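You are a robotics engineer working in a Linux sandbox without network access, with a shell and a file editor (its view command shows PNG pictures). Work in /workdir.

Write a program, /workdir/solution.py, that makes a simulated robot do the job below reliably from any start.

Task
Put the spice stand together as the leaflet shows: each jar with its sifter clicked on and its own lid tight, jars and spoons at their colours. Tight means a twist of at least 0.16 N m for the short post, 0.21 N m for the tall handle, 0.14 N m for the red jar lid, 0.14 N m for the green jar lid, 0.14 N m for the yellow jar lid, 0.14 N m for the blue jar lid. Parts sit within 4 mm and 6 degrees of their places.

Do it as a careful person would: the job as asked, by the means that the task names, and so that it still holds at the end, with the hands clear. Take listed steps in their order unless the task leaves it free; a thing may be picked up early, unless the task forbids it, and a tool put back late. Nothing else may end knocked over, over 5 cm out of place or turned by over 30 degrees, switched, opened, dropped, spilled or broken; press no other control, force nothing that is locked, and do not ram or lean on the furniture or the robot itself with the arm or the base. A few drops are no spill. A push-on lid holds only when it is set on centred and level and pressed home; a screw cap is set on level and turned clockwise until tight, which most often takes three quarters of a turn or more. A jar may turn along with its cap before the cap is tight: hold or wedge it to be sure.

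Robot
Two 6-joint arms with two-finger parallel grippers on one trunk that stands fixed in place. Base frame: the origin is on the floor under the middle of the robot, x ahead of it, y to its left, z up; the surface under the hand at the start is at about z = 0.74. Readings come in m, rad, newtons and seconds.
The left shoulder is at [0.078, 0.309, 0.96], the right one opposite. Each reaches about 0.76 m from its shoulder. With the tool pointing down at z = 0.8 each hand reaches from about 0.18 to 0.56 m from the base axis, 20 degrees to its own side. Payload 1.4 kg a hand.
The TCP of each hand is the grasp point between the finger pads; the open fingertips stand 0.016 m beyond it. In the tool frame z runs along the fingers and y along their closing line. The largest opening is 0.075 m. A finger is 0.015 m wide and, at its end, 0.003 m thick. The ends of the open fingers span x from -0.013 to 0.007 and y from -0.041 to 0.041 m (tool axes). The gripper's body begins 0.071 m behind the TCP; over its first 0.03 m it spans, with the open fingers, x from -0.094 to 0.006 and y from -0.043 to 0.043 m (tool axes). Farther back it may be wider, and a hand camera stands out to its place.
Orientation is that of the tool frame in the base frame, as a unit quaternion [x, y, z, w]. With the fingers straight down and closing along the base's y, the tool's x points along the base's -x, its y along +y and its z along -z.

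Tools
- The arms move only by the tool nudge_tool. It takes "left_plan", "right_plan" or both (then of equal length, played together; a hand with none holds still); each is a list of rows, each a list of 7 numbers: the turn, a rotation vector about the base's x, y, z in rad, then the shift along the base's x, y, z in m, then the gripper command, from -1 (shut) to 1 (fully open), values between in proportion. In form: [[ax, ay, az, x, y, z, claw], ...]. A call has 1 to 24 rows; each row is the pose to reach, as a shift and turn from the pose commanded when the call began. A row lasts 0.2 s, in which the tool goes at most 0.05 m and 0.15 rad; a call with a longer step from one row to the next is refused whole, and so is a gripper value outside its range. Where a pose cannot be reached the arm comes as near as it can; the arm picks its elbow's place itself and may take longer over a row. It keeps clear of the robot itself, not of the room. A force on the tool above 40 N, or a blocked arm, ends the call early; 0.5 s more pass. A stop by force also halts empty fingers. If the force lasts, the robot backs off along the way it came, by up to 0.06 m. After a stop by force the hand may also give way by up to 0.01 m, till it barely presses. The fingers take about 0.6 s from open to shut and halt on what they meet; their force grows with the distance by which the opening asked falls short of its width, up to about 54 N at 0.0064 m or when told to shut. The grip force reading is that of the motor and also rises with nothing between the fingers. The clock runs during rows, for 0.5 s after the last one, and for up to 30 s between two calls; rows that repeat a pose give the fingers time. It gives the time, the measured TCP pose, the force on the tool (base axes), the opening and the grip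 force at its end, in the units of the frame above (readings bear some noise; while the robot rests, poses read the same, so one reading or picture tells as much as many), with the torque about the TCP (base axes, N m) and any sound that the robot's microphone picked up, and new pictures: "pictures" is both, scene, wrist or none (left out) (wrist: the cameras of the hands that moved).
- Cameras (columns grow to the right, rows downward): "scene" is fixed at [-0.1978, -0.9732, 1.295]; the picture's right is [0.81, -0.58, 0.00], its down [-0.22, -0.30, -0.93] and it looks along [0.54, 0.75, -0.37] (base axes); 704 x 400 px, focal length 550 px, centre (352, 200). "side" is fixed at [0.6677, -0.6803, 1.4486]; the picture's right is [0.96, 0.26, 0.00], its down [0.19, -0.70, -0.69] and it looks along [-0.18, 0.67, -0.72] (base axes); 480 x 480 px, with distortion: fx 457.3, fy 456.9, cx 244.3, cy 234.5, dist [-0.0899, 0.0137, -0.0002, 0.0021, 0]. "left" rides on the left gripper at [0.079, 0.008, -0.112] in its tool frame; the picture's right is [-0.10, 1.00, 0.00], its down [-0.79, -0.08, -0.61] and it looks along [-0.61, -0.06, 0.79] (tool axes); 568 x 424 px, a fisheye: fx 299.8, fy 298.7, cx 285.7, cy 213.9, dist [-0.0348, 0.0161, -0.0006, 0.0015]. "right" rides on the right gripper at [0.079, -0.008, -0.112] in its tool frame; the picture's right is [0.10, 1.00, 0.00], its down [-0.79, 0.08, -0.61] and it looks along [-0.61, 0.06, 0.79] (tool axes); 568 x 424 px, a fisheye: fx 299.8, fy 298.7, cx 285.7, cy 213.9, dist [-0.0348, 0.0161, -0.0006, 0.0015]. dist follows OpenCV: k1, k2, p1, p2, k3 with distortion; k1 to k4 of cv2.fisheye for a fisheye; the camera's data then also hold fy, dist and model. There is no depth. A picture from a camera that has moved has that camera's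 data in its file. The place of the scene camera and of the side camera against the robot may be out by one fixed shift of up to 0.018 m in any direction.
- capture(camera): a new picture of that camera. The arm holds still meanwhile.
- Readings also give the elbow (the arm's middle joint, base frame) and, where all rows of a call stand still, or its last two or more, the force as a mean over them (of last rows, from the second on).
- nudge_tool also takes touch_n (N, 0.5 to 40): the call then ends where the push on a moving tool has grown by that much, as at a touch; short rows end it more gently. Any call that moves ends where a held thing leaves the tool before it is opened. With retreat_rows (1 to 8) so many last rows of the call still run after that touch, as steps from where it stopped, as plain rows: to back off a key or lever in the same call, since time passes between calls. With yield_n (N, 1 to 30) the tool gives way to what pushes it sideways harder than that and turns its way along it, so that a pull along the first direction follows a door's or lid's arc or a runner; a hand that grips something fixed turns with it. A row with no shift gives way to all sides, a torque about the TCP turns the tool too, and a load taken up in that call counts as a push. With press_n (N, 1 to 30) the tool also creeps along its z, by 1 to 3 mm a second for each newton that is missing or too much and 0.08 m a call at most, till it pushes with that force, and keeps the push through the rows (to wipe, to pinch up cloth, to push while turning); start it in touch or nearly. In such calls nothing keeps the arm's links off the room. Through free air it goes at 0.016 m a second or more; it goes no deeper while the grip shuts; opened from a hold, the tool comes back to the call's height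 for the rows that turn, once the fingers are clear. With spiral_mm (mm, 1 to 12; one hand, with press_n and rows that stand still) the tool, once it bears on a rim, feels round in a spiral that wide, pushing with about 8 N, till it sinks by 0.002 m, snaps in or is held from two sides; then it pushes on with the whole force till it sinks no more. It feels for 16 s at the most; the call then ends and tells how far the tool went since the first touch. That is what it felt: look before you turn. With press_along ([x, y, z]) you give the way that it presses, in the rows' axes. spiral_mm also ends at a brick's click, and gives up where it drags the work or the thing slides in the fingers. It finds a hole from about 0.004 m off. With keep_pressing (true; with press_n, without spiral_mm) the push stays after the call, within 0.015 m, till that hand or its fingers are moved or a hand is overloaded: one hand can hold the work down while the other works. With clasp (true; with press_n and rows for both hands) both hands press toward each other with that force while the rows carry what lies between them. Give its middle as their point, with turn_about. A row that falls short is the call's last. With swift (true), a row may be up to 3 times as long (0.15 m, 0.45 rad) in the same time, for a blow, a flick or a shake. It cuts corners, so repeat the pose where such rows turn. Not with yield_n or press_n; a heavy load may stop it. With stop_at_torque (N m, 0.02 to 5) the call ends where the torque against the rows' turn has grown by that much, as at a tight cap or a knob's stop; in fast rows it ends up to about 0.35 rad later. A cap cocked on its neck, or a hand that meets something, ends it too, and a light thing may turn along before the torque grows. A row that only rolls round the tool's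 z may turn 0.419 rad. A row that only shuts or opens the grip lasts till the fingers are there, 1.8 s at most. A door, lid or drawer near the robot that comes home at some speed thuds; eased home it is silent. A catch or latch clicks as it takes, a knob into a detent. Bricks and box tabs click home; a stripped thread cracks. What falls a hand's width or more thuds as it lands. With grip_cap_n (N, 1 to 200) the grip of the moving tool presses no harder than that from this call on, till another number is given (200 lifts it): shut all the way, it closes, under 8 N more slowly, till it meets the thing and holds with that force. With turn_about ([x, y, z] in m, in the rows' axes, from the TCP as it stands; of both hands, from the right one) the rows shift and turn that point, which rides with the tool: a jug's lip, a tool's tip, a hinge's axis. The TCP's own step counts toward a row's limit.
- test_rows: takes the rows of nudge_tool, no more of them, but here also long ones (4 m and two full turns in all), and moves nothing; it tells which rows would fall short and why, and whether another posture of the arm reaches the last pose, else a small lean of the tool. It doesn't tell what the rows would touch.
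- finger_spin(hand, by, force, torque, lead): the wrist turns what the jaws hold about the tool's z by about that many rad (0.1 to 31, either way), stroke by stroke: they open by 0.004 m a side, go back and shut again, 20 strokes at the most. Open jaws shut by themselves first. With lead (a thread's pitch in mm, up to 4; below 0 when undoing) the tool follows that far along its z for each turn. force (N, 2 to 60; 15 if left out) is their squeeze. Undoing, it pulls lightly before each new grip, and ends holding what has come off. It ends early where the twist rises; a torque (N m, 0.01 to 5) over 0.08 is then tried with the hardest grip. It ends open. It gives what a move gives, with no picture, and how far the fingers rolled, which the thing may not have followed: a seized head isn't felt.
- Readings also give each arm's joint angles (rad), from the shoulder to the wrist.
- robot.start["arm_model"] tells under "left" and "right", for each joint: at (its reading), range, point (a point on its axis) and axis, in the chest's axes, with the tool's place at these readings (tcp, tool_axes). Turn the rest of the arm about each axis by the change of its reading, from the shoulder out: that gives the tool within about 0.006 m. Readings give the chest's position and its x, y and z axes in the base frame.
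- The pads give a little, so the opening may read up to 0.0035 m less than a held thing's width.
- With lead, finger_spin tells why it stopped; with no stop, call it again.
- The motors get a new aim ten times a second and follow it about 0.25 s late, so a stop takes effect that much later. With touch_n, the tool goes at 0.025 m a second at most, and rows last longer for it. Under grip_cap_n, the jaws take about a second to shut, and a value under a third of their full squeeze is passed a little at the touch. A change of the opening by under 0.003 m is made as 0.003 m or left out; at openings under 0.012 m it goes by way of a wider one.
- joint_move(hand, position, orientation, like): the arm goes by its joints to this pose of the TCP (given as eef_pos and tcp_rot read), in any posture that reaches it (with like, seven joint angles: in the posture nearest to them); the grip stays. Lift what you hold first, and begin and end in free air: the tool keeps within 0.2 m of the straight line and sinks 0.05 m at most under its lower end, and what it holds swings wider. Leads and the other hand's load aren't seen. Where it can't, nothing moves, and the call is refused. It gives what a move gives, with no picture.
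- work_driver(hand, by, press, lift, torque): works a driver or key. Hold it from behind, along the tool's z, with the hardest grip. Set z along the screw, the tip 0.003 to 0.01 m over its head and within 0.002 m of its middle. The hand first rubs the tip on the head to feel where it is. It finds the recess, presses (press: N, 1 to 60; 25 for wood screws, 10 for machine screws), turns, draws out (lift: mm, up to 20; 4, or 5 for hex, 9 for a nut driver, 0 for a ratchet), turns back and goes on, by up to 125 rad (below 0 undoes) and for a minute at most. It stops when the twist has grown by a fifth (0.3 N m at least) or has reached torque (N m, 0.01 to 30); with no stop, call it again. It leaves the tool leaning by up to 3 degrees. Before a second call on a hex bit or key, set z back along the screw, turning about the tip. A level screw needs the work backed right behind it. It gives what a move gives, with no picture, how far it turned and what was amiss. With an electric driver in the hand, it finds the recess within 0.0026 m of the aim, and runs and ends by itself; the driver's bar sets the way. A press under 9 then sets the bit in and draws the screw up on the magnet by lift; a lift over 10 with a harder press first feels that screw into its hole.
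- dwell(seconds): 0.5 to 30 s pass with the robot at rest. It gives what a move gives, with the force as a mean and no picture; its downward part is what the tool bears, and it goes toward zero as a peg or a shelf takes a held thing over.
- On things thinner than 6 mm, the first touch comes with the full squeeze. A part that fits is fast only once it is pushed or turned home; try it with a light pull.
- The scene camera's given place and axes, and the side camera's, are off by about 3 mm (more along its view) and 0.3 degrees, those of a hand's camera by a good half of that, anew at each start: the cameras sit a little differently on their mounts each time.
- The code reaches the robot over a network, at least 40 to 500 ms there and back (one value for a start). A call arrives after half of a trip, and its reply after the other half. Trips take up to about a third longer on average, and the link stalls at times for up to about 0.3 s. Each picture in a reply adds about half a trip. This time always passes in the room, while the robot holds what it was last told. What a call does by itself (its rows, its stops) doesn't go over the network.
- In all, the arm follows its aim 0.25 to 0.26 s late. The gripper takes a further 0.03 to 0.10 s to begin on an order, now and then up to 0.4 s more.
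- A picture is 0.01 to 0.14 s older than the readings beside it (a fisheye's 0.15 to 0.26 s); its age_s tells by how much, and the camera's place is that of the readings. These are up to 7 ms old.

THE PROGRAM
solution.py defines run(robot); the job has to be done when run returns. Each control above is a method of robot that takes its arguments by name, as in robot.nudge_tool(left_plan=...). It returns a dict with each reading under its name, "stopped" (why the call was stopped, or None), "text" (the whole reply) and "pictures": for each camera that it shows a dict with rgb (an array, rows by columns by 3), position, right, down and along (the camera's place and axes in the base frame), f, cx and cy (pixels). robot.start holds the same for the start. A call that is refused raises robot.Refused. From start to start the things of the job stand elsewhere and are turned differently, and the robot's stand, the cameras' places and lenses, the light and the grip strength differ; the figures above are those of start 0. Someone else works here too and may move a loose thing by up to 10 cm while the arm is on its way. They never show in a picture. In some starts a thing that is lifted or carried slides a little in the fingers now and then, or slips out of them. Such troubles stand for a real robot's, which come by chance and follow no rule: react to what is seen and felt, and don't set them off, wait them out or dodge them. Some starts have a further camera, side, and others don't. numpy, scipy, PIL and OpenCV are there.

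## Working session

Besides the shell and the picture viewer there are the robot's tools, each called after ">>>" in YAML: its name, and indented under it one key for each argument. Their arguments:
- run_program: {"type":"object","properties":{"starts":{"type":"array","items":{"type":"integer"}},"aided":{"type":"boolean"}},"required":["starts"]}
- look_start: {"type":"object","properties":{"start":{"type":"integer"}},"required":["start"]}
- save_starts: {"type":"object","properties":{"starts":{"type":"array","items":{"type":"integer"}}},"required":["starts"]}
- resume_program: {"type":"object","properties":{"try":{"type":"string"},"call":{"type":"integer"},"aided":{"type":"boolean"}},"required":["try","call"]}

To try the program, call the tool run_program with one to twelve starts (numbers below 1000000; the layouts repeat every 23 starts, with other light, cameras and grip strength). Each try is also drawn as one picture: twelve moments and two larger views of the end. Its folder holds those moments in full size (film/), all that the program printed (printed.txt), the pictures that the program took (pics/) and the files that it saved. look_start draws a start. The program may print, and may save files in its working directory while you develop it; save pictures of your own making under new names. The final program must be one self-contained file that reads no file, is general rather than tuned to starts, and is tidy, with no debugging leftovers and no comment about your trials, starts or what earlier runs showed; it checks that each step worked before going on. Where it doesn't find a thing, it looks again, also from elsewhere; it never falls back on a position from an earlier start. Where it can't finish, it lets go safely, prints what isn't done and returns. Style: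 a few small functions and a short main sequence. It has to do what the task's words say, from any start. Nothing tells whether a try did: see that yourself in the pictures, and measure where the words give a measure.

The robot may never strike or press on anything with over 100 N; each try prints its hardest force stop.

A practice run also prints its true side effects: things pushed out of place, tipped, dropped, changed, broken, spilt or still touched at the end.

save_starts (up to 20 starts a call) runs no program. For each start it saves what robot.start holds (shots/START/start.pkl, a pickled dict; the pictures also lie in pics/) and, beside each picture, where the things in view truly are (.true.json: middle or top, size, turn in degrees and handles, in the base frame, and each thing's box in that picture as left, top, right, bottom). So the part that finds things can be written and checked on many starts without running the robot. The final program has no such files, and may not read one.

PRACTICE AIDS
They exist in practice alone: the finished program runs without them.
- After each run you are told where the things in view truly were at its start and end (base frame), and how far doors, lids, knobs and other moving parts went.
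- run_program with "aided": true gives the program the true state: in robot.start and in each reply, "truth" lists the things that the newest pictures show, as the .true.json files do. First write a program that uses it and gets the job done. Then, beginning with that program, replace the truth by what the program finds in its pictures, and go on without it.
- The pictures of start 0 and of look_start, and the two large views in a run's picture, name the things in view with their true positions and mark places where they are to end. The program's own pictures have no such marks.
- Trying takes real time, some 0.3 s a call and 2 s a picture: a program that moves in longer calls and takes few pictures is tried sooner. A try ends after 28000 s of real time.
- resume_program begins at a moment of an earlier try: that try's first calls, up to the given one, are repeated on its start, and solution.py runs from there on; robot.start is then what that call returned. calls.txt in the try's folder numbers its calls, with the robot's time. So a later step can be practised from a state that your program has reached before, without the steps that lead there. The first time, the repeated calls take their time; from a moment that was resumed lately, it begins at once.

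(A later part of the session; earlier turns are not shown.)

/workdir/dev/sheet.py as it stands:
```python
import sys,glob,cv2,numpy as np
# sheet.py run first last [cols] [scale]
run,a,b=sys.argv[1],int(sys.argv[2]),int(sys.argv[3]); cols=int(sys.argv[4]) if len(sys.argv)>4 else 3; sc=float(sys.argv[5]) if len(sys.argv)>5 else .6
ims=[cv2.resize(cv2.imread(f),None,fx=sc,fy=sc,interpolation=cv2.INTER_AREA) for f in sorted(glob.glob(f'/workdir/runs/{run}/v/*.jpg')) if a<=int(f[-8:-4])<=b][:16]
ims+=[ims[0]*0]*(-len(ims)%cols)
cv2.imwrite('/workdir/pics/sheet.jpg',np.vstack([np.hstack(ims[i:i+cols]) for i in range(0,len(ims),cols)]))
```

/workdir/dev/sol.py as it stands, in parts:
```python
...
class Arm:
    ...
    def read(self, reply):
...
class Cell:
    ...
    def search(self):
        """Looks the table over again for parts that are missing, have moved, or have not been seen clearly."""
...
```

```bash
cd /workdir && cat dev/pk.py | head -40; cat > dev/tight.py <<'E'
import sys,re,glob
for d in sorted(glob.glob('/workdir/runs/%s_start*'%sys.argv[1])):
    L=open(d+'/log.txt').read().split('\n'); cur=None; out=[]; last=[]; strokes=0; tot=0
    for l in L:
        if ' STROKE ' in l and 'sifter' not in l: cur=l.split('STROKE ')[1]; last=[]; strokes=0
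        if cur and '  grip ' in l: strokes+=1
        m=re.search(r'push \[.*rot \[(.*?)\].*Mz (\S+) axis (\S+)',l)
        if m and cur: last.append(float(m[3]))
        if cur and (' DONE ' in l or 'TROUBLE' in l):
            out.append('%s n%d %s%s'%(' '.join(cur.split()[:2])[:8]+' '+re.search(r'span (\d+)',cur)[1],strokes,'%.2f'%last[-1] if last else '-','' if 'DONE' in l else ' TROUBLE')); cur=None
    print(d[-7:],' | '.join(out))
E
python3 dev/tight.py 041
```

```text
"""compact log: pk.py run a b ; pecks are merged into one line"""
import sys,re
run,a,b=sys.argv[1],int(sys.argv[2]),int(sys.argv[3]); pk=[]; full=len(sys.argv)>4
def flush():
    if pk: print('  pecks',' '.join(pk)); pk.clear()
for l in open(f'/workdir/runs/{run}/log.txt'):
    m=re.match(r'\[(\d+) (\d+)s\]\s*(.*)',l)
    if not m or not a<=int(m[1])<=b: continue
    t=re.sub(r'\s+',' ',m[3]).replace('[ ','[').replace(' ]',']')
    if t.startswith('push at'):
        v=[float(x) for x in re.search(r'\[(.*?)\]',t)[1].split()]; pk.append('%.1f,%.1f,%.1f'%tuple(v) if full else '%.1f'%v[2]); continue
    if t.startswith('settle'): continue
    flush(); print(m[1],t.replace(' low:','').replace('moved ','')[:150] if t.endswith('low:') else t.replace('moved ','')[:150])
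flush()
start69 post rig 210 n8 0.28 | handle r 120 n13 0.32 | yellow l 75 n11 0.23 | blue lid 75 n8 0.31 | red lid 75 n8 0.29 | green li 60 n10 0.24
start72 post rig 195 n8 0.33 | handle r 120 n13 0.38 | yellow l 90 n8 0.28 | blue lid 60 n10 0.25 | red lid 75 n8 0.31 | green li 75 n11 0.22
start74 post lef 195 n8 0.32 | handle l 135 n11 0.34 | yellow l 60 n11 0.41 | blue lid 75 n8 0.26 | red lid 60 n11 0.24 | green li 75 n8 0.22
start75 post lef 195 n8 0.44 | handle l 120 n13 0.36 | yellow l 75 n8 0.32 | blue lid 60 n10 0.25 | red lid 75 n8 0.26 | green li 60 n10 0.26
start77 post rig 180 n9 0.37 | handle r 120 n13 0.34 | yellow l 90 n7 0.29 | blue lid 75 n9 0.30 | red lid 60 n13 0.30 | green li 60 n10 0.25
start78 post rig 210 n7 0.30 | handle r 120 n13 0.43 | blue lid 75 n8 0.33 | yellow l 75 n8 0.25 | red lid 60 n10 0.30 | green li 75 n8 0.26
start79 post rig 210 n7 0.34 | handle r 120 n13 0.33 | yellow l 75 n8 0.23 | blue lid 75 n11 0.25 | red lid 60 n13 0.19 | green li 60 n10 0.26
start85 post lef 210 n7 0.30 | handle l 120 n13 0.39 | blue lid 90 n10 0.25 | green li 90 n7 0.27 | red lid 30 n22 0.24 | yellow l 90 n9 0.22
start86 post rig 195 n8 0.32 | handle r 150 n10 0.37 | yellow l 105 n8 0.21 | blue lid 75 n9 0.31 | red lid 75 n16 0.11 TROUBLE | red lid 60 n3 0.26 | green li 90 n7 0.26
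start88 post rig 195 n8 0.31 | handle r 120 n13 0.37 | yellow l 75 n8 0.23 | blue lid 60 n11 0.25 | red lid 75 n8 0.27 | green li 75 n8 0.31
start89 post rig 210 n7 0.31 | handle r 120 n13 0.44 | yellow l 90 n7 0.27 | blue lid 75 n8 0.28 | green li 75 n8 0.28 | red lid 75 n8 0.26
start91 post rig 195 n8 0.33 | handle r 225 n7 0.39 | blue lid 45 n13 0.27 | green li 120 n5 0.31 | red lid 75 n11 0.29 | yellow l 120 n9 0.21
```

```bash
cd /workdir && ls runs/041_start86 | head -50; grep -n "TROUBLE" runs/041_start86/log.txt; awk '/STROKE red lid/{f=1} f{print} /TROUBLE/{if(f){c++}} c>=1&&/DONE/{exit}' runs/041_start86/log.txt | cut -c1-190 | head -120
```

```text
calls.txt
ck_0056s.pkl
ck_0092.pkl
ck_0246.pkl
ck_0274.pkl
ck_0422.pkl
ck_0451.pkl
ck_0483.pkl
ck_0513.pkl
ck_0545.pkl
ck_0580.pkl
ck_0620.pkl
ck_0662.pkl
ck_0704.pkl
ck_0838.pkl
ck_0970.pkl
ck_1253.pkl
ck_1290.pkl
ck_1396.pkl
ck_1434.pkl
ck_1497.pkl
ck_1534.pkl
film
film.png
log.txt
pics
printed.txt
solution.py
v
745:[1248 2533s] TROUBLE the red lid does not go down tight
[997 2096s] STROKE red lid right span 75 tilt 0 cost 5.9
[999 2101s]   look red lid 0.68 moved [-0.1  0.7  1.2] 0.3deg low:
[1001 2104s]   look red lid 0.85 moved [-0.1  0.2  0.5] 0.7deg low:
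[1002 2106s]   settle 1 [-0.7 -0.8  1.4] bias [ -0.5   3.7 -11.1   1.1  -0.4  -2.1] spare 0.47
[1003 2107s]   settle 1 [ 0.5  0.1 -0. ] bias [ -0.8   4.2 -11.7   2.5  -1.7  -2.7] spare 0.47
[1004 2108s]   grip 44.9 F 52
[1005 2111s]   push [ -0.  -0. -25.] off [-1.3 -1.3 -3.7] rot [-0.6 -0.1  0.8] F [4.4, 2.0, 24.5] Mz 0.05 axis 0.05
[1006 2114s]   push [ -0.  -0. -25.] off [-3.  -0.8 -3.8] rot [-0.8  0.5  0.8] F [1.8, -0.6, 25.1] Mz -0.04 axis -0.04
[1010 2121s]   look red lid 0.88 moved [-0.1  0.7  0.1] 0.3deg low:
[1011 2123s]   settle 1 [-0.1 -0.2 -0.2] bias [ -1.3   2.3 -10.2   4.2   0.4  -2.1] spare 0.47
[1012 2124s]   grip 44.9 F 52
[1013 2127s]   push [ -0.  -0. -25.] off [-1.3 -1.5 -3.1] rot [-0.5  0.1  0.7] F [3.1, 2.6, 24.8] Mz 0.05 axis 0.05
[1014 2130s]   push [ -0.  -0. -25.] off [-2.9 -0.4 -3.3] rot [-0.7  0.4  0.7] F [1.6, 0.0, 24.9] Mz -0.01 axis -0.01
[1018 2138s]   look red lid 0.90 moved [ 0.1  0.3 -0. ] 0.1deg low:
[1020 2140s]   settle 2 [-0.2 -0.4  0.8] bias [-0.4  1.5 -7.4  3.8  0.5 -1.7] spare 0.47
[1021 2142s]   grip 44.9 F 52
[1022 2144s]   push [ -0.  -0. -25.] off [-1.6 -1.6 -2.7] rot [-0.4  0.   0.4] F [3.1, 0.7, 25.7] Mz 0.00 axis 0.00
[1023 2146s]   robot: stopped in row 3 (right hand): the torque grew by the amount asked; the commanded pose is now the measured one
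[1024 2147s]   push [ -0.  -0. -25.] off [-0.7 -0.3  1.7] rot [ 1.3 -0.3 69.9] F [0.0, -0.9, 0.2] Mz 0.01 axis 0.01
[1025 2149s]   push [ -0.  -0. -25.] off [-1.9 -1.8 -2.5] rot [-0.6  0.4  0.7] F [2.0, 0.9, 25.6] Mz 0.05 axis 0.05
[1026 2152s]   push [ -0.  -0. -25.] off [-4.  -0.7 -3. ] rot [-0.6  0.6  0.9] F [1.1, -1.0, 25.5] Mz -0.03 axis -0.03
[1030 2160s]   look red lid 0.80 moved [-1.2 -0.6  0.2] 0.2deg low:
[1034 2165s]   settle 4 [ 1.4 -0.1  0. ] bias [ 0.6 -0.8 -2.  10.8 -2.  -2.8] spare 0.48
[1035 2166s]   grip 45.1 F 52
[1036 2168s]   push [ -0.  -0. -25.] off [ 0.2 -1.9 -3.5] rot [-0.4 -0.2  0.6] F [4.6, 3.1, 26.7] Mz 0.05 axis 0.05
[1037 2172s]   push [ -0.  -0. -25.] off [-2.6 -1.4 -3.4] rot [-0.9  0.3  0.9] F [1.0, 0.2, 25.3] Mz 0.00 axis 0.00
[1041 2179s]   look red lid 0.79 moved [-0.   0.   0.1] 0.1deg low:
[1045 2184s]   settle 4 [ 0.9 -1.4 -0.8] bias [ 8.9  2.1 -6.8 16.9 -7.4 -2.7] spare 0.48
[1046 2186s]   grip 44.9 F 52
[1047 2188s]   push [ -0.  -0. -25.] off [ 1.  -1.2 -4.6] rot [-0.9 -0.1  0.9] F [-1.9, -0.5, 27.7] Mz 0.05 axis 0.05
[1048 2192s]   push [ -0.  -0. -25.] off [-3.6 -1.3 -4.1] rot [-1.5  0.5  0.7] F [2.5, -0.2, 25.4] Mz 0.02 axis 0.02
[1052 2199s]   look red lid 0.87 moved [ 1.8 -1.6 -0.3] 0.3deg low:
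[1057 2206s]   settle 5 [ 0.1  0.7 -0.5] bias [ 0.6 -3.5  3.3 25.2 -3.6 -5. ] spare 0.48
[1058 2207s]   grip 44.9 F 52
[1059 2209s]   push [ -0.  -0. -25.] off [-0.1 -0.8 -2.9] rot [-0.6  0.4  0.9] F [-2.9, 0.7, 26.2] Mz 0.06 axis 0.06
[1060 2213s]   push [ -0.  -0. -25.] off [-4.1 -2.1 -3.5] rot [-0.6  0.4  0.8] F [3.9, 1.9, 24.3] Mz 0.06 axis 0.06
[1064 2220s]   look red lid 0.85 moved [0.1 1.5 0. ] 0.2deg low:
[1067 2224s]   settle 3 [-0.1 -1.3  0.5] bias [ 6.3 -1.1 -0.3 20.2 -8.4 -1.9] spare 0.47
[1068 2226s]   grip 44.9 F 52
[1069 2228s]   push [ -0.  -0. -25.] off [-1.5 -2.1 -2.9] rot [-1.   0.2  0.6] F [5.2, 3.2, 24.9] Mz 0.07 axis 0.07
[1070 2232s]   push [ -0.  -0. -25.] off [-4.4 -1.  -3. ] rot [-0.9  0.5  0.4] F [3.6, 0.9, 24.9] Mz 0.01 axis 0.01
[1074 2239s]   look red lid 0.79 moved [-0.7  0.3 -0.2] 0.3deg low:
[1076 2242s]   settle 2 [ 1.2  0.5 -0.2] bias [ 6.7 -1.6  1.6 23.9 -4.9 -6. ] spare 0.48
[1077 2244s]   grip 44.9 F 52
[1078 2246s]   push [ -0.  -0. -25.] off [-0.9 -1.3 -3.3] rot [-0.4 -0.3  0.9] F [3.2, 0.5, 24.3] Mz 0.07 axis 0.07
[1079 2247s]   robot: stopped in row 3 (right hand): the torque grew by the amount asked; the commanded pose is now the measured one
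[1080 2248s]   push [ -0.  -0. -25.] off [0.3 0.4 0.6] rot [ 0.9 -1.  70.1] F [3.6, 1.6, -1.7] Mz 0.04 axis 0.04
[1081 2250s]   push [ -0.  -0. -25.] off [-2.  -1.7 -3.2] rot [-0.5 -0.1  1.3] F [3.1, 0.2, 24.5] Mz 0.02 axis 0.02
[1082 2252s]   robot: stopped in row 3 (right hand): the torque grew by the amount asked; the commanded pose is now the measured one
[1083 2253s]   push [ -0.  -0. -25.] off [0.6 0.1 0.1] rot [ 0.9 -0.8 70.2] F [0.9, 0.8, 0.6] Mz -0.01 axis -0.01
[1084 2255s]   push [ -0.  -0. -25.] off [-1.8 -1.7 -3.3] rot [-0.6  0.2  1.2] F [2.9, 1.7, 24.8] Mz 0.06 axis 0.06
[1085 2258s]   push [ -0.  -0. -25.] off [-4.8 -0.8 -3.8] rot [-1.1  0.   2.9] F [3.0, -1.1, 25.0] Mz 0.24 axis 0.24
[1086 2260s]   push [ -0.  -0. -25.] off [-3.9 -2.6 -3.8] rot [-1.2  0.1  1.5] F [-0.2, 0.0, 22.4] Mz 0.13 axis 0.13
[1090 2267s]   look red lid 0.83 moved [-0.3  0.2 -0.1] 0.0deg low:
[1094 2272s]   settle 4 [ 1.5  0.1 -0.3] bias [ 8.3 -3.3  2.7 34.  -7.8 -9.6] spare 0.48
[1095 2274s]   grip 44.4 F 52
[1096 2276s]   push [ -0.  -0. -25.] off [ 0.  -1.5 -3.1] rot [-0.5 -0.4  1.8] F [2.2, 1.0, 23.9] Mz 0.09 axis 0.09
[1097 2277s]   robot: stopped in row 3 (right hand): the torque grew by the amount asked; the commanded pose is now the measured one
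[1098 2278s]   push [ -0.  -0. -25.] off [1.2 0.4 0.3] rot [ 0.8 -0.9 69.9] F [1.8, -0.2, -0.5] Mz 0.01 axis 0.01
[1099 2281s]   push [ -0.  -0. -25.] off [-0.9 -1.6 -3.2] rot [-0.6 -0.   1.9] F [2.1, -0.4, 24.9] Mz 0.08 axis 0.08
[1100 2285s]   push [ -0.  -0. -25.] off [-4.8 -2.6 -3.5] rot [-1.4  0.1  3. ] F [3.3, -0.8, 25.5] Mz 0.25 axis 0.25
[1101 2286s]   push [ -0.  -0. -25.] off [-3.5 -3.1 -2.8] rot [-1.4  0.2  1.9] F [-1.2, 0.6, 23.5] Mz 0.10 axis 0.10
[1102 2288s]   robot: stopped in row 3 (right hand): the torque grew by the amount asked; the commanded pose is now the measured one
[1103 2288s]   push [ -0.  -0. -25.] off [ 0.5  0.1 -0.2] rot [-0.7 -0.2  0.2] F [-0.6, -0.4, -0.2] Mz -0.04 axis -0.04
[1104 2291s]   push [ -0.  -0. -25.] off [-4.4 -3.1 -3.5] rot [-1.3  0.2  1.7] F [3.7, 0.1, 24.6] Mz 0.05 axis 0.05
[1108 2298s]   look red lid 0.76 moved [-1.2 -0.7  0.3] 0.1deg low:
[1114 2306s]   settle 6 [ 2.   1.5 -0.6] bias [  4.5   0.1   0.5  40.  -16.  -10.9] spare 0.48
[1115 2307s]   grip 45.1 F 52
[1116 2310s]   push [ -0.  -0. -25.] off [ 0.  -1.8 -3.5] rot [-0.5 -0.3  1.8] F [4.2, 0.9, 24.0] Mz 0.09 axis 0.09
[1117 2314s]   push [ -0.  -0. -25.] off [-3.7 -2.9 -3.6] rot [-1.1 -0.1  2.3] F [1.3, -0.4, 23.3] Mz 0.26 axis 0.26
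[1118 2315s]   push [ -0.  -0. -25.] off [-2.6 -3.8 -2.9] rot [-1.1 -0.   1.7] F [-1.2, 1.8, 22.9] Mz 0.10 axis 0.10
[1119 2316s]   robot: stopped in row 3 (right hand): the torque grew by the amount asked; the commanded pose is now the measured one
[1120 2317s]   push [ -0.  -0. -25.] off [2.2 0.2 0.3] rot [-0.2 -0.5  0.2] F [1.1, 0.8, 0.5] Mz 0.00 axis 0.00
[1121 2320s]   push [ -0.  -0. -25.] off [-3.2 -3.2 -4.2] rot [-0.9  0.3  1.3] F [-0.4, 0.3, 22.8] Mz 0.11 axis 0.11
[1125 2327s]   look red lid 0.67 moved [ 0.4  0.5 -0. ] 0.1deg low:
[1130 2334s]   settle 5 [ 1.9 -1.   1.2] bias [  9.2   4.8   9.2  40.  -29.1 -10.9] spare 0.48
[1131 2335s]   grip 44.9 F 52
[1132 2337s]   push [ -0.  -0. -25.] off [-0.1 -1.1 -2.1] rot [-0.3 -0.4  1.8] F [6.2, 0.4, 27.7] Mz 0.07 axis 0.07
[1133 2339s]   robot: stopped in row 3 (right hand): the torque grew by the amount asked; the commanded pose is now the measured one
[1134 2340s]   push [ -0.  -0. -25.] off [2.4 0.7 1.2] rot [ 0.6 -1.5 69.9] F [-0.2, 0.9, -0.3] Mz 0.00 axis 0.00
[1135 2342s]   push [ -0.  -0. -25.] off [-0.7 -0.9 -2. ] rot [-0.3 -0.4  1.8] F [5.9, 0.6, 27.1] Mz 0.13 axis 0.13
[1136 2343s]   push [ -0.  -0. -25.] off [-1.6 -1.1 -5.1] rot [-0.6  0.2  2. ] F [1.2, -1.5, 27.9] Mz 0.10 axis 0.10
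[1137 2347s]   push [ -0.  -0. -25.] off [-5.5 -2.5 -3.8] rot [-1.1  0.1  2.7] F [4.4, 0.3, 26.8] Mz 0.23 axis 0.23
[1138 2348s]   push [ -0.  -0. -25.] off [-5.1 -3.5 -5.2] rot [-1.3  0.8  1.9] F [-1.3, -0.7, 28.6] Mz 0.12 axis 0.12
[1142 2356s]   look red lid 0.80 moved [-0.  -0.1  0.2] 0.0deg low:
[1147 2362s]   settle 5 [ 2.   1.1 -0.6] bias [ 10.5  -2.1   6.3  40.  -29.3 -11.5] spare 0.48
[1148 2364s]   grip 44.9 F 52
[1149 2366s]   push [ -0.  -0. -25.] off [ 0.1 -0.3 -3.1] rot [-0.  -0.4  1.9] F [4.8, 0.1, 25.2] Mz 0.06 axis 0.06
[1150 2367s]   robot: stopped in row 3 (right hand): the torque grew by the amount asked; the commanded pose is now the measured one
[1151 2368s]   push [ -0.  -0. -25.] off [2.7 1.  0.2] rot [ 1.  -1.8 69.9] F [0.9, 0.0, 0.9] Mz -0.01 axis -0.01
[1152 2370s]   push [ -0.  -0. -25.] off [-0.4 -0.9 -3.4] rot [ 0.1 -0.5  1.7] F [2.9, 0.4, 24.5] Mz 0.08 axis 0.08
[1153 2375s]   push [ -0.  -0. -25.] off [-3.6 -1.6 -3.4] rot [-0.8 -0.2  3.5] F [1.6, -1.0, 25.0] Mz 0.32 axis 0.32
[1154 2376s]   push [ -0.  -0. -25.] off [-3.9 -2.5 -6.5] rot [-1.1  0.5  1.9] F [-1.6, -1.6, 25.3] Mz 0.12 axis 0.12
[1155 2377s]   push [ -0.  -0. -25.] off [-2.2 -2.4 -3.1] rot [-0.9  0.1  0.1] F [-1.2, -0.5, 21.8] Mz -0.06 axis -0.06
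[1156 2378s]   push [ -0.  -0. -25.] off [-3.6 -2.9 -6. ] rot [-1.1  0.6  0.3] F [0.0, -0.8, 24.2] Mz -0.13 axis -0.13
[1157 2380s]   push [ -0.  -0. -25.] off [-3.9 -3.4 -3.5] rot [-0.9 -0.5  2.2] F [3.6, -3.0, 25.1] Mz 0.23 axis 0.23
[1158 2381s]   push [ -0.  -0. -25.] off [-4.1 -3.1 -6.5] rot [-1.1  0.8  2. ] F [0.3, -0.4, 26.0] Mz 0.17 axis 0.17
[1159 2383s]   push [ -0.  -0. -25.] off [-2.7 -2.7 -3.2] rot [-0.9  0.2  1.8] F [1.4, -1.1, 22.8] Mz 0.16 axis 0.16
[1163 2390s]   look red lid 0.83 moved [0.1 0.  0.1] 0.2deg low:
[1169 2398s]   settle 6 [ 2.4  0.5 -1.1] bias [ 15.3  -8.2   8.2  40.  -27.  -12.3] spare 0.48
[1170 2399s]   grip 45.3 F 52
[1171 2402s]   push [ -0.  -0. -25.] off [ 0.5 -0.8 -3.6] rot [-0.3 -0.7  1.5] F [3.0, -0.6, 23.1] Mz 0.02 axis 0.02
[1172 2406s]   push [ -0.  -0. -25.] off [-4.4 -2.1 -4. ] rot [-1.3 -0.   3.4] F [3.6, -1.2, 24.7] Mz 0.30 axis 0.30
[1173 2407s]   push [ -0.  -0. -25.] off [-4.3 -2.2 -4. ] rot [-1.4  0.1  2. ] F [1.8, -0.7, 22.2] Mz 0.10 axis 0.10
[1174 2408s]   robot: stopped in row 3 (right hand): the torque grew by the amount asked; the commanded pose is now the measured one
[1175 2409s]   push [ -0.  -0. -25.] off [ 1.   0.1 -0.4] rot [-0.5 -0.8  7.1] F [-1.3, -0.4, -0.3] Mz -0.02 axis -0.02
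[1176 2412s]   push [ -0.  -0. -25.] off [-4.3 -3.  -4. ] rot [-1.2 -0.1  1.5] F [3.8, 0.9, 23.1] Mz 0.12 axis 0.12
[1177 2414s]   robot: stopped in row 3 (right hand): the torque grew by the amount asked; the commanded pose is now the measured one
[1178 2415s]   push [ -0.  -0. -25.] off [ 1.2  0.  -0.5] rot [-0.4 -0.6  0.1] F [-0.8, 0.2, 0.3] Mz 0.00 axis 0.00
[1179 2417s]   push [ -0.  -0. -25.] off [-3.7 -3.1 -4.2] rot [-1.2  0.3  1.6] F [3.3, 0.5, 23.1] Mz 0.13 axis 0.13
[1180 2418s]   push [ -0.  -0. -25.] off [-3.3 -3.  -3.9] rot [-1.2  0.2  2. ] F [4.1, 1.1, 21.3] Mz 0.10 axis 0.10
[1184 2426s]   look red lid 0.78 moved [-0.5 -0.   0.1] 0.3deg low:
[1193 2437s]   settle 9 [3.6 2.  0.3] bias [ 12.5   6.9  12.7  40.  -14.2 -15.5] spare 0.48
[1194 2439s]   grip 44.9 F 52
[1195 2441s]   push [ -0.  -0. -25.] off [-0.2 -0.6 -6.4] rot [-0.4 -0.1  1.9] F [4.7, -1.3, 29.4] Mz 0.07 axis 0.07
[1196 2445s]   push [ -0.  -0. -25.] off [-3.6 -3.4 -5.3] rot [-1.4 -0.3  3.5] F [3.0, -1.3, 26.1] Mz 0.30 axis 0.30
[1197 2446s]   push [ -0.  -0. -25.] off [-2.6 -4.4 -5.8] rot [-1.5 -0.   2.1] F [-1.9, -1.5, 23.4] Mz 0.08 axis 0.08
[1198 2447s]   robot: stopped in row 3 (right hand): the torque grew by the amount asked; the commanded pose is now the measured one
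[1199 2448s]   push [ -0.  -0. -25.] off [ 2.5 -1.1 -0.3] rot [-0.4 -1.   7.4] F [-0.9, -0.6, -0.1] Mz -0.01 axis -0.01
[1200 2451s]   push [ -0.  -0. -25.] off [-3.9 -4.6 -5.7] rot [-1.2  0.   1.4] F [2.4, 0.0, 23.9] Mz 0.15 axis 0.15
```

```bash
cd /workdir && cat > dev/tight.py <<'E'
import sys,re,glob,numpy as np
for d in sorted(glob.glob('/workdir/runs/%s_start*'%sys.argv[1])):
    L=open(d+'/log.txt').read().split('\n'); cur=None; out=[]
    for l in L:
        if ' STROKE ' in l and 'sifter' not in l: cur=l.split('STROKE ')[1]; S=[]
        if cur and '  grip ' in l: S.append([])
        m=re.search(r'push \[.*rot \[(.*?)\].*F \[(.*?)\] Mz (\S+) axis (\S+)',l)
        if m and cur and S and abs(float(m[2].split(',')[2]))>(12 if 'lid' in cur else -1): S[-1].append(float(m[4]))
        if cur and (' DONE ' in l or 'TROUBLE' in l):
            S=[s for s in S if s]
            base=np.median([s[-1] for s in S[:4]]); 
            out.append('%s %d b%.2f p%.2f e%.2f'%(cur[:3],len(S),base,max(map(max,S)),S[-1][-1])+('' if 'DONE' in l else '!')); cur=None
    print(d[-2:],' | '.join(out))
E
python3 dev/tight.py 041
```

```text
69 pos 8 b0.06 p0.28 e0.28 | han 13 b0.03 p0.44 e0.32 | yel 11 b0.09 p0.40 e0.23 | blu 8 b0.10 p0.55 e0.31 | red 8 b0.10 p0.41 e0.29 | gre 10 b0.08 p0.35 e0.24
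72 pos 8 b0.07 p0.33 e0.33 | han 13 b0.06 p0.43 e0.38 | yel 8 b0.09 p0.41 e0.28 | blu 10 b0.11 p0.43 e0.25 | red 8 b0.08 p0.38 e0.31 | gre 11 b0.04 p0.32 e0.22
74 pos 8 b0.08 p0.32 e0.32 | han 11 b0.05 p0.43 e0.34 | yel 11 b0.06 p0.41 e0.41 | blu 8 b0.10 p0.30 e0.26 | red 11 b0.08 p0.38 e0.24 | gre 8 b0.05 p0.29 e0.22
75 pos 8 b0.08 p0.57 e0.44 | han 13 b0.00 p0.67 e0.36 | yel 8 b0.10 p0.32 e0.32 | blu 10 b0.04 p0.42 e0.25 | red 8 b0.08 p0.42 e0.26 | gre 10 b0.11 p0.36 e0.26
77 pos 9 b0.09 p0.41 e0.37 | han 13 b0.02 p0.52 e0.34 | yel 7 b0.07 p0.43 e0.29 | blu 9 b0.06 p0.30 e0.30 | red 13 b0.05 p0.30 e0.30 | gre 10 b0.08 p0.45 e0.25
78 pos 7 b0.06 p0.62 e0.30 | han 13 b0.01 p0.43 e0.43 | blu 8 b0.06 p0.41 e0.33 | yel 8 b0.06 p0.36 e0.25 | red 10 b0.05 p0.34 e0.30 | gre 8 b0.08 p0.28 e0.26
79 pos 7 b0.06 p0.48 e0.34 | han 13 b-0.00 p0.33 e0.33 | yel 8 b0.08 p0.32 e0.23 | blu 11 b0.09 p0.36 e0.25 | red 13 b0.07 p0.40 e0.19 | gre 10 b0.06 p0.43 e0.26
85 pos 7 b-0.02 p0.30 e0.30 | han 13 b0.06 p0.88 e0.39 | blu 10 b0.08 p0.44 e0.25 | gre 7 b0.05 p0.27 e0.27 | red 22 b0.06 p0.26 e0.24 | yel 9 b0.06 p0.44 e0.22
86 pos 8 b0.07 p0.32 e0.32 | han 10 b0.06 p0.77 e0.37 | yel 8 b0.08 p0.39 e0.21 | blu 9 b0.05 p0.34 e0.31 | red 16 b-0.02 p0.41 e0.11! | red 3 b0.19 p0.32 e0.26 | gre 7 b0.01 p0.28 e0.26
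88 pos 8 b0.06 p0.32 e0.31 | han 13 b-0.03 p0.75 e0.37 | yel 8 b0.09 p0.23 e0.23 | blu 11 b0.05 p0.43 e0.25 | red 8 b0.10 p0.34 e0.27 | gre 8 b0.07 p0.42 e0.31
89 pos 7 b0.08 p0.32 e0.31 | han 13 b0.01 p0.72 e0.44 | yel 7 b0.06 p0.38 e0.27 | blu 8 b0.10 p0.33 e0.28 | gre 8 b0.08 p0.35 e0.28 | red 8 b0.09 p0.33 e0.26
91 pos 8 b0.07 p0.33 e0.33 | han 7 b0.01 p0.47 e0.39 | blu 13 b0.12 p0.38 e0.27 | gre 5 b0.00 p0.34 e0.31 | red 11 b0.07 p0.40 e0.29 | yel 9 b0.06 p0.37 e0.21
```

```bash
cd /workdir && python3 dev/sheet.py 041_start86 1040 1200 4 0.45; ls pics/sheet.jpg
```

```text
pics/sheet.jpg
```

```bash
cd /workdir && grep -h "heard" runs/041_*/log.txt | sed 's/^\[[^]]*\]//' | sort | uniq -c | sort -rn | head; awk '/STROKE yellow lid/{f=1} f{print} f&&/DONE/{exit}' runs/041_start88/log.txt | cut -c1-170 | tail -22;  awk '/STROKE red lid/{f=1} f{print} f&&/DONE/{exit}' runs/041_start85/log.txt | cut -c1-170 | tail -32
```

```text
     48    robot:  heard: snap
[1116 2243s]   push [ -0.  -0. -25.] off [-3.8 -0.8 -7.6] rot [-0.6  1.4  0.4] F [0.4, 2.7, 28.6] Mz 0.08 axis 0.08
[1120 2250s]   look yellow lid 0.98 moved [0.2 0.2 0. ] 0.2deg low:
[1121 2252s]   settle 1 [0.8 0.6 2. ] bias [-1.2  1.2 -4.6  0.1 -0.6  0.2] spare 0.23
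[1122 2254s]   grip 44.9 F 54
[1123 2257s]   push [ -0.  -0. -25.] off [-2.1 -0.3 -4.8] rot [-0.4  0.4  0.5] F [-3.6, -1.4, 26.0] Mz 0.09 axis 0.08
[1124 2263s]   push [ -0.  -0. -25.] off [-4.2 -0.7 -5.4] rot [-0.3  1.4  0.5] F [1.2, 2.9, 27.9] Mz 0.09 axis 0.09
[1128 2271s]   look yellow lid 0.88 moved [0.2 0.3 0.1] 0.1deg low:
[1129 2272s]   settle 1 [-0.9 -0.7 -0.5] bias [-1.9 -1.  -2.  -1.4 -2.2 -0.1] spare 0.23
[1130 2274s]   grip 45.0 F 54
[1131 2277s]   push [ -0.  -0. -25.] off [-3.7 -2.4 -9. ] rot [-0.9  1.6  0.2] F [-0.5, 0.1, 27.1] Mz 0.08 axis 0.08
[1132 2286s]   push [ -0.  -0. -25.] off [-6.2 -1.7 -9.7] rot [0.2 2.6 0.1] F [-1.4, -0.9, 26.3] Mz 0.07 axis 0.07
[1136 2294s]   look yellow lid 0.90 moved [-0.3  0.7 -0.2] 0.1deg low:
[1139 2297s]   settle 3 [-0.9 -1.1 -1.2] bias [-0.6 -1.4 -2.1 -1.7 -0.7 -0.6] spare 0.23
[1140 2299s]   grip 44.5 F 54
[1141 2302s]   push [ -0.  -0. -25.] off [-3.8 -1.7 -8.1] rot [-0.9  1.5  0.2] F [0.4, -0.1, 26.1] Mz 0.05 axis 0.05
[1142 2309s]   robot: stopped in row 19 (right hand): the torque grew by the amount asked; the commanded pose is now the measured one
[1143 2310s]   push [ -0.  -0. -25.] off [-5.  -0.3 -1.3] rot [ 1.3  2.2 19.4] F [1.4, 0.6, 0.6] Mz 0.02 axis 0.02
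[1144 2312s]   push [ -0.  -0. -25.] off [-6.3 -1.2 -7.4] rot [0.3 2.1 1.2] F [0.1, -0.7, 24.3] Mz 0.19 axis 0.19
[1145 2313s]   push [ -0.  -0. -25.] off [-5.4 -0.4 -6. ] rot [0.2 2.  1.5] F [-3.4, -4.1, 22.1] Mz 0.23 axis 0.23
[1150 2321s]   look yellow lid 0.90 moved [ 0.3 -1.1 -0.2] 0.1deg low:
[1150 2321s] CONFIRM yellow lid [ 0.6 -0.1  0.5] tilt 0.6 
[1150 2321s] DONE yellow lid
[1515 2781s]   push [ -0.  -0. -25.] off [-5.1  3.7 -4.1] rot [ 1.   0.9 -0.1] F [-1.0, -2.4, 20.9] Mz 0.08 axis 0.09
[1516 2782s]   push [ -0.  -0. -25.] off [-5.1  3.7 -4.1] rot [ 1.   0.9 -0.1] F [-0.3, -2.6, 21.9] Mz 0.05 axis 0.06
[1517 2783s]   push [ -0.  -0. -25.] off [-5.1  3.7 -4.1] rot [ 1.   0.9 -0.1] F [-0.6, -3.2, 21.3] Mz 0.06 axis 0.07
[1518 2784s]   push [ -0.  -0. -25.] off [-5.   3.7 -4.1] rot [ 1.   0.9 -0.1] F [-0.5, -2.1, 22.3] Mz 0.05 axis 0.06
[1522 2789s]   look red lid 0.84 moved [-0.5 -0.1 -0. ] 0.0deg low:
[1523 2790s]   settle 1 [ 0.8 -0.1  0.5] bias [ 1.9 -7.1 -2.  10.3 -3.9  7.3] spare 0.61
[1524 2792s]   grip 44.7 F 50
[1525 2794s]   push [ -0.  -0. -25.] off [-2.3  2.6 -3.3] rot [0.3 0.7 0.2] F [-0.3, -1.0, 24.3] Mz 0.06 axis 0.06
[1526 2796s]   push [ -0.  -0. -25.] off [-3.6  3.5 -3.5] rot [0.6 0.8 0.1] F [0.8, -2.5, 24.3] Mz 0.03 axis 0.04
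[1530 2802s]   look red lid 0.74 moved [ 0.2 -0.2 -0. ] 0.1deg low:
[1531 2803s]   settle 1 [-0.1 -0.3  0.1] bias [ 1.8 -8.3  0.8  8.3 -2.8  8.7] spare 0.61
[1532 2805s]   grip 44.7 F 50
[1533 2807s]   push [ -0.  -0. -25.] off [-3.4  3.1 -3.9] rot [ 0.5  0.7 -0.1] F [1.8, -1.6, 23.7] Mz 0.08 axis 0.09
[1534 2809s]   push [ -0.  -0. -25.] off [-4.2  4.1 -4. ] rot [0.8 0.8 0.1] F [1.5, -3.5, 24.3] Mz 0.11 axis 0.12
[1535 2810s]   push [ -0.  -0. -25.] off [-2.9  2.7 -2.6] rot [0.6 0.6 0.1] F [-2.9, -0.2, 21.4] Mz 0.10 axis 0.10
[1536 2811s]   push [ -0.  -0. -25.] off [-2.9  2.7 -2.6] rot [ 0.6  0.6 -0. ] F [-1.8, -0.2, 21.8] Mz 0.10 axis 0.10
[1537 2812s]   push [ -0.  -0. -25.] off [-2.9  2.7 -2.6] rot [ 0.6  0.6 -0. ] F [-0.7, -0.7, 21.9] Mz 0.06 axis 0.06
[1538 2813s]   push [ -0.  -0. -25.] off [-2.9  2.7 -2.6] rot [ 0.6  0.6 -0. ] F [-1.5, 0.3, 22.1] Mz 0.05 axis 0.05
[1539 2814s]   push [ -0.  -0. -25.] off [-2.9  2.7 -2.6] rot [ 0.6  0.6 -0. ] F [-2.0, -0.1, 22.4] Mz 0.04 axis 0.04
[1540 2815s]   push [ -0.  -0. -25.] off [-2.8  2.8 -2.5] rot [ 0.6  0.6 -0. ] F [-1.9, 0.2, 21.2] Mz 0.07 axis 0.07
[1541 2816s]   push [ -0.  -0. -25.] off [-2.8  2.8 -2.5] rot [ 0.6  0.6 -0. ] F [-1.5, -0.5, 23.0] Mz 0.06 axis 0.06
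[1545 2821s]   look red lid 0.84 moved [-0.1  0.3  0.1] 0.2deg low: sifter 0.30
[1546 2823s]   settle 1 [-0.7 -1.   0.2] bias [ 1.4 -9.1  1.   8.9 -1.9  8.7] spare 0.61
[1547 2824s]   grip 45.0 F 50
[1548 2826s]   push [ -0.  -0. -25.] off [-3.8  2.5 -1.9] rot [0.2 0.7 0.5] F [1.9, -1.2, 25.6] Mz 0.13 axis 0.14
[1549 2827s]   push [ -0.  -0. -25.] off [-3.   1.8 -1.4] rot [0.3 0.7 0.6] F [-0.3, 0.3, 22.1] Mz 0.11 axis 0.11
[1550 2829s]   push [ -0.  -0. -25.] off [-4.7  4.1 -2.2] rot [0.4 1.  1.1] F [-0.3, -2.2, 24.2] Mz 0.25 axis 0.26
[1551 2830s]   push [ -0.  -0. -25.] off [-4.4  3.3 -2. ] rot [0.4 1.  1.2] F [-1.3, -0.7, 23.0] Mz 0.25 axis 0.25
[1552 2831s]   push [ -0.  -0. -25.] off [-4.   3.3 -1.9] rot [0.5 1.2 0.9] F [-0.4, -2.1, 25.0] Mz 0.23 axis 0.24
[1557 2838s]   look red lid 0.98 moved [-1.3  0.2 -0.1] 0.1deg low:
[1557 2838s] CONFIRM red lid [-0.1  0.1 -0.1] tilt 1.4 
[1557 2838s] DONE red lid
```

View /workdir/pics/sheet.jpg

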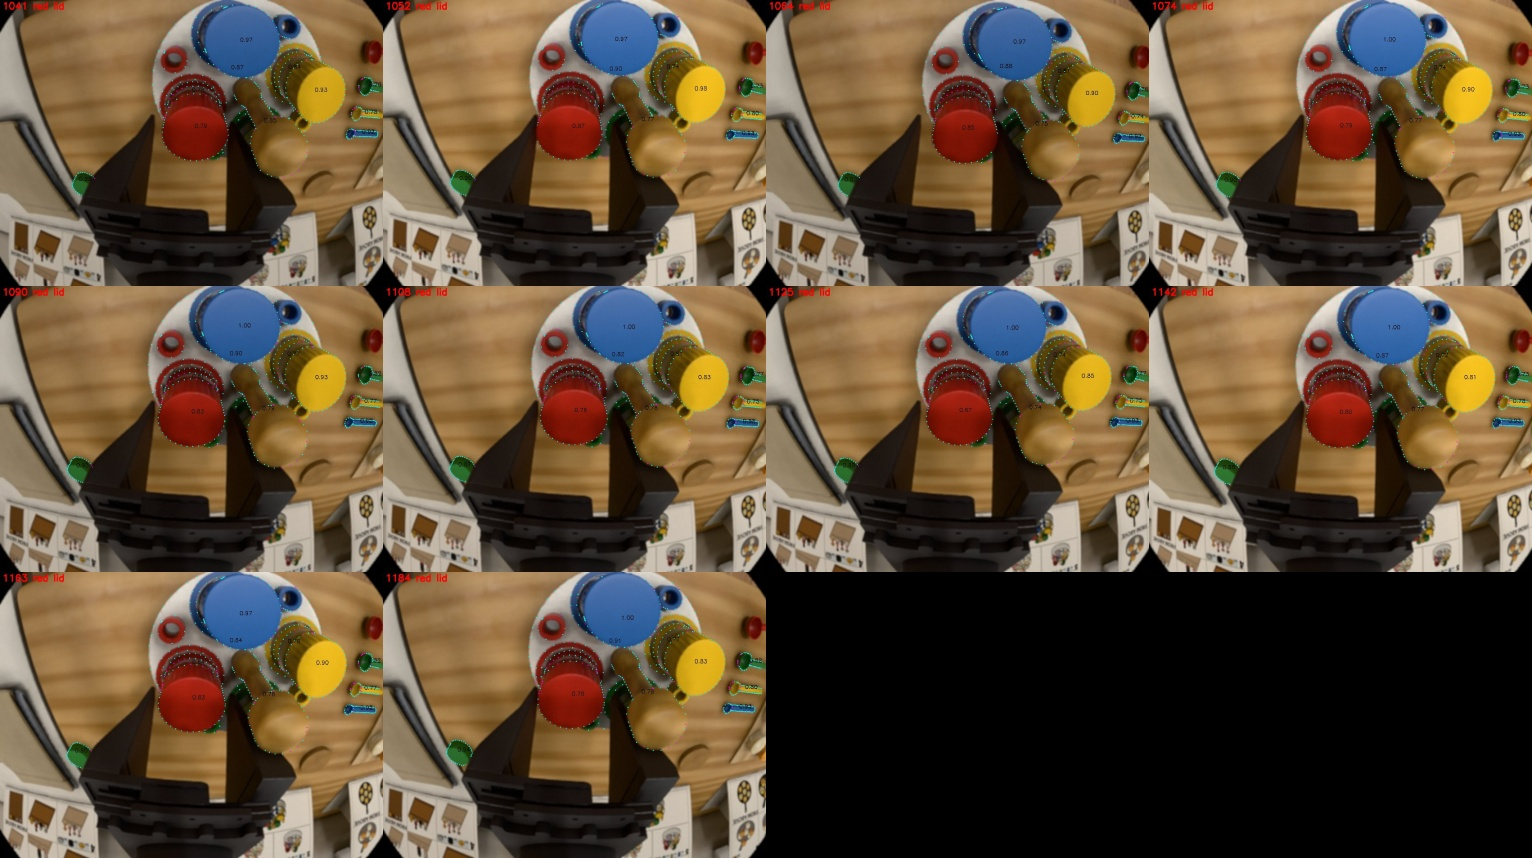

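```bash
cd /workdir && grep -n "MOUNT handle\|TROUBLE" runs/041_start78/log.txt | head; python3 dev/pk.py 041_start78 440 720 | grep -v "look sifter\|look .* spoon" | cut -c1-140 | head -90
```

```text
43:[144 339s] TROUBLE something has been moved
188:[427 935s] MOUNT handle real 966 cpu 88 pics 175 moves 601 MB 259
209:[473 1031s] TROUBLE the fingers missed the handle
216:[520 1130s] MOUNT handle real 1123 cpu 102 pics 217 moves 701 MB 259
224:[533 1160s] TROUBLE the fingers missed the handle
231:[581 1261s] MOUNT handle real 1226 cpu 114 pics 247 moves 761 MB 259
252:[624 1346s] TROUBLE the fingers missed the handle
259:[670 1445s] MOUNT handle real 1382 cpu 132 pics 290 moves 853 MB 259
440 grip 14.3 F 33
442 look handle 0.81 [-0.2 -0.8 -0.3] 0.4deg
444 look handle 0.79 [0.4 -1.4 0.2] 0.3deg
447 look blue jar 0.60 [0. 0. -0.] 0.0deg
450 look handle 0.81 [0.2 -0.9 -0.7] 0.1deg low: sifter 0.47
  pecks -51.2
456 look handle 0.87 [2.2 1.1 0.1] 0.2deg low: sifter 0.47
456 MOVE l handle h36 t-77 p41 i40 -> up [0.45, -0.1]
459 look handle 0.87 [-0.1 0. -0.1] 0.1deg
461 look handle 0.77 [-0. 0.1 -0.] 0.0deg
463 look handle 0.75 [-0.2 0.2 -0.1] 0.0deg
471 look handle 0.39 [0. 0. 0.] 0.0deg low: blue jar 0.39
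473 grip 0.0 F 29
473 TROUBLE the fingers missed the handle
478 SEARCH
512 find handle 0.33 [0.667, -0.101] axis 64 16
520 look handle 0.50 [-1. 0.1 -0.] 3.5deg
520 look handle 0.56 [-0.1 -0. 0.] 0.4deg
520 lost: []
520 MOUNT handle real 1123 cpu 102 pics 217 moves 701 MB 259
520 CARRY r handle h36 t-105 p34 i30 -> lying [0.57, -0.15]
524 look handle 0.76 [0.4 0.2 0.] 0.3deg
526 look handle 0.70 [0.1 0.2 0.1] 0.2deg
528 look handle 0.75 [0.1 0. 0.] 0.1deg
531 look handle 0.77 [-0. -0.1 0.] 0.1deg
533 grip 0.0 F 18
533 TROUBLE the fingers missed the handle
538 SEARCH
574 find handle 0.32 [0.68, -0.108] axis -125 16
581 look handle 0.87 [0.9 0.5 0.] 0.2deg
581 look handle 0.75 [0.1 0.1 0.] 0.2deg
581 look handle 0.58 [-0.1 -0. -0.] 0.0deg
581 lost: []
581 MOUNT handle real 1226 cpu 114 pics 247 moves 761 MB 259
581 CARRY r handle h46 t-131 p51 i30 -> lying [0.61, -0.13]
584 look handle 0.66 [0.3 -0.1 -0.] 0.0deg
586 look handle 0.84 [-0.1 0.1 0.1] 0.0deg
588 look handle 0.87 [-0.1 0.1 0.1] 0.1deg
592 look handle -1.00 [-0. -0. -0.] 0.0deg
594 grip 14.1 F 32
596 look handle 0.60 [0.5 -0.4 -0.7] 0.1deg
598 look handle 0.85 [0.2 -1.8 -0.2] 0.1deg
600 look blue jar 0.61 [0. -0. -0.] 0.0deg
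  pecks -51.7
608 look handle 0.78 [-1.4 2.9 0.1] 1.2deg
608 MOVE l handle h36 t-77 p46 i45 -> up [0.45, -0.1]
611 look handle 0.78 [-0. -0.1 -0.] 0.1deg
613 look handle 0.78 [-0. 0.1 -0.1] 0.1deg
615 look handle 0.77 [-0.1 0. -0.1] 0.0deg
622 look handle 0.77 [-0.1 0.1 -0.] 0.0deg
624 grip 0.0 F 42
624 TROUBLE the fingers missed the handle
629 SEARCH
663 find handle 0.33 [0.677, -0.108] axis 59 16
670 look handle 0.86 [1.2 1.5 0.] 0.2deg
670 look handle 0.88 [0.4 -0. -0.] 0.5deg
670 look handle 0.55 [-0.2 -0.2 0.1] 0.0deg
670 lost: []
670 MOUNT handle real 1382 cpu 132 pics 290 moves 853 MB 259
670 CARRY r handle h46 t-105 p43 i40 -> lying [0.58, -0.15]
673 look handle 0.69 [0. 0. 0.1] 0.0deg
675 look blue jar 0.62 [0. 0. -0.] 0.0deg
677 look handle 0.75 [0. 0. 0.] 0.1deg
679 look handle 0.77 [-0.1 -0. -0.] 0.0deg
682 look handle 0.75 [-0.1 -0.1 0.] 0.0deg
684 grip 14.1 F 30
686 look handle 0.75 [-0.6 -1.4 -0.7] 0.2deg
689 look handle 0.75 [-0.1 0.4 0.9] 0.2deg
691 look handle 0.88 [-0.1 -0.6 0.2] 0.2deg
  pecks -51.8
697 look handle 0.75 [-4.7 -1. -0.] 1.0deg
697 MOVE r handle h84 t53 p35 i10 -> up [0.45, -0.1]
700 look handle 0.87 [0. 0. -0.] 0.1deg
702 look handle 0.89 [0. 0. 0.] 0.0deg
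704 look handle 0.85 [-0.1 0. 0.1] 0.1deg
711 look handle 0.87 [-0. 0. 0.] 0.0deg
713 grip 29.1 F 32
715 look handle 0.79 [0.3 0.7 -0.5] 0.2deg low: plate 0.43
718 look handle 0.85 [1.6 -1.1 -0.] 0.3deg
720 look handle 0.78 [-0.2 -0.2 0.1] 0.1deg
```

```bash
cd /workdir && grep -h -B14 "fingers missed" runs/041_start78/log.txt runs/041_start77/log.txt | grep "MOVE\|CARRY\|settle\|grip\|TROUBLE" | cut -c1-150; python3 - <<'E'
import cv2,numpy as np
ims=[cv2.imread('/workdir/runs/041_start%d/v/%04d.jpg'%x) for x in [(78,463),(78,471),(78,528),(78,531),(78,615),(78,622)]]
ims=[cv2.resize(i[150:600,150:700],None,fx=.9,fy=.9) for i in ims]
cv2.imwrite('/workdir/pics/sheet.jpg',np.vstack([np.hstack(ims[0::2]),np.hstack(ims[1::2])]))
E
```

```text
[440 964s]   grip 14.3 F 33
[456 1002s] MOVE l handle h36 t-77 p41 i40 -> up [0.45, -0.1]
[469 1025s]   settle 6 [ 0.6 -0.3  1.6] bias [  1.1 -37.8  40.  -24.5   4.5  -5.6] spare 0.18
[473 1031s]   grip 0.0 F 29
[473 1031s] TROUBLE the fingers missed the handle
[520 1130s] CARRY r handle h36 t-105 p34 i30 -> lying [0.57, -0.15]
[529 1154s]   settle 1 [0.9 0.5 1.1] bias [ -1.3   4.  -17.8  13.    2.7   1. ] spare 0.21
[533 1160s]   grip 0.0 F 18
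[533 1160s] TROUBLE the fingers missed the handle
[594 1290s]   grip 14.1 F 32
[608 1314s] MOVE l handle h36 t-77 p46 i45 -> up [0.45, -0.1]
[620 1340s]   settle 5 [ 0.1 -1.2  0.9] bias [ 0.5  0.2  3.  -2.   2.1  2.9] spare 0.28
[624 1346s]   grip 0.0 F 42
[624 1346s] TROUBLE the fingers missed the handle
[561 1225s]   grip 45.2 F 29
[573 1243s] CARRY r handle h46 t65 p48 i45 -> lying [0.67, -0.23]
[582 1264s]   settle 1 [0.4 0.4 0.9] bias [-2.1  3.7 -4.2 -1.  -1.7  1.2] spare 0.16
[586 1270s]   grip 0.0 F 39
[586 1270s] TROUBLE the fingers missed the handle
[638 1381s] CARRY r handle h46 t65 p53 i50 -> lying [0.62, -0.26]
[650 1414s]   settle 1 [-0.4 -0.6 -0.1] bias [ -1.3   5.  -12.4   9.2   2.2   2.1] spare 0.18
[654 1420s]   grip 0.0 F 29
[654 1420s] TROUBLE the fingers missed the handle
```

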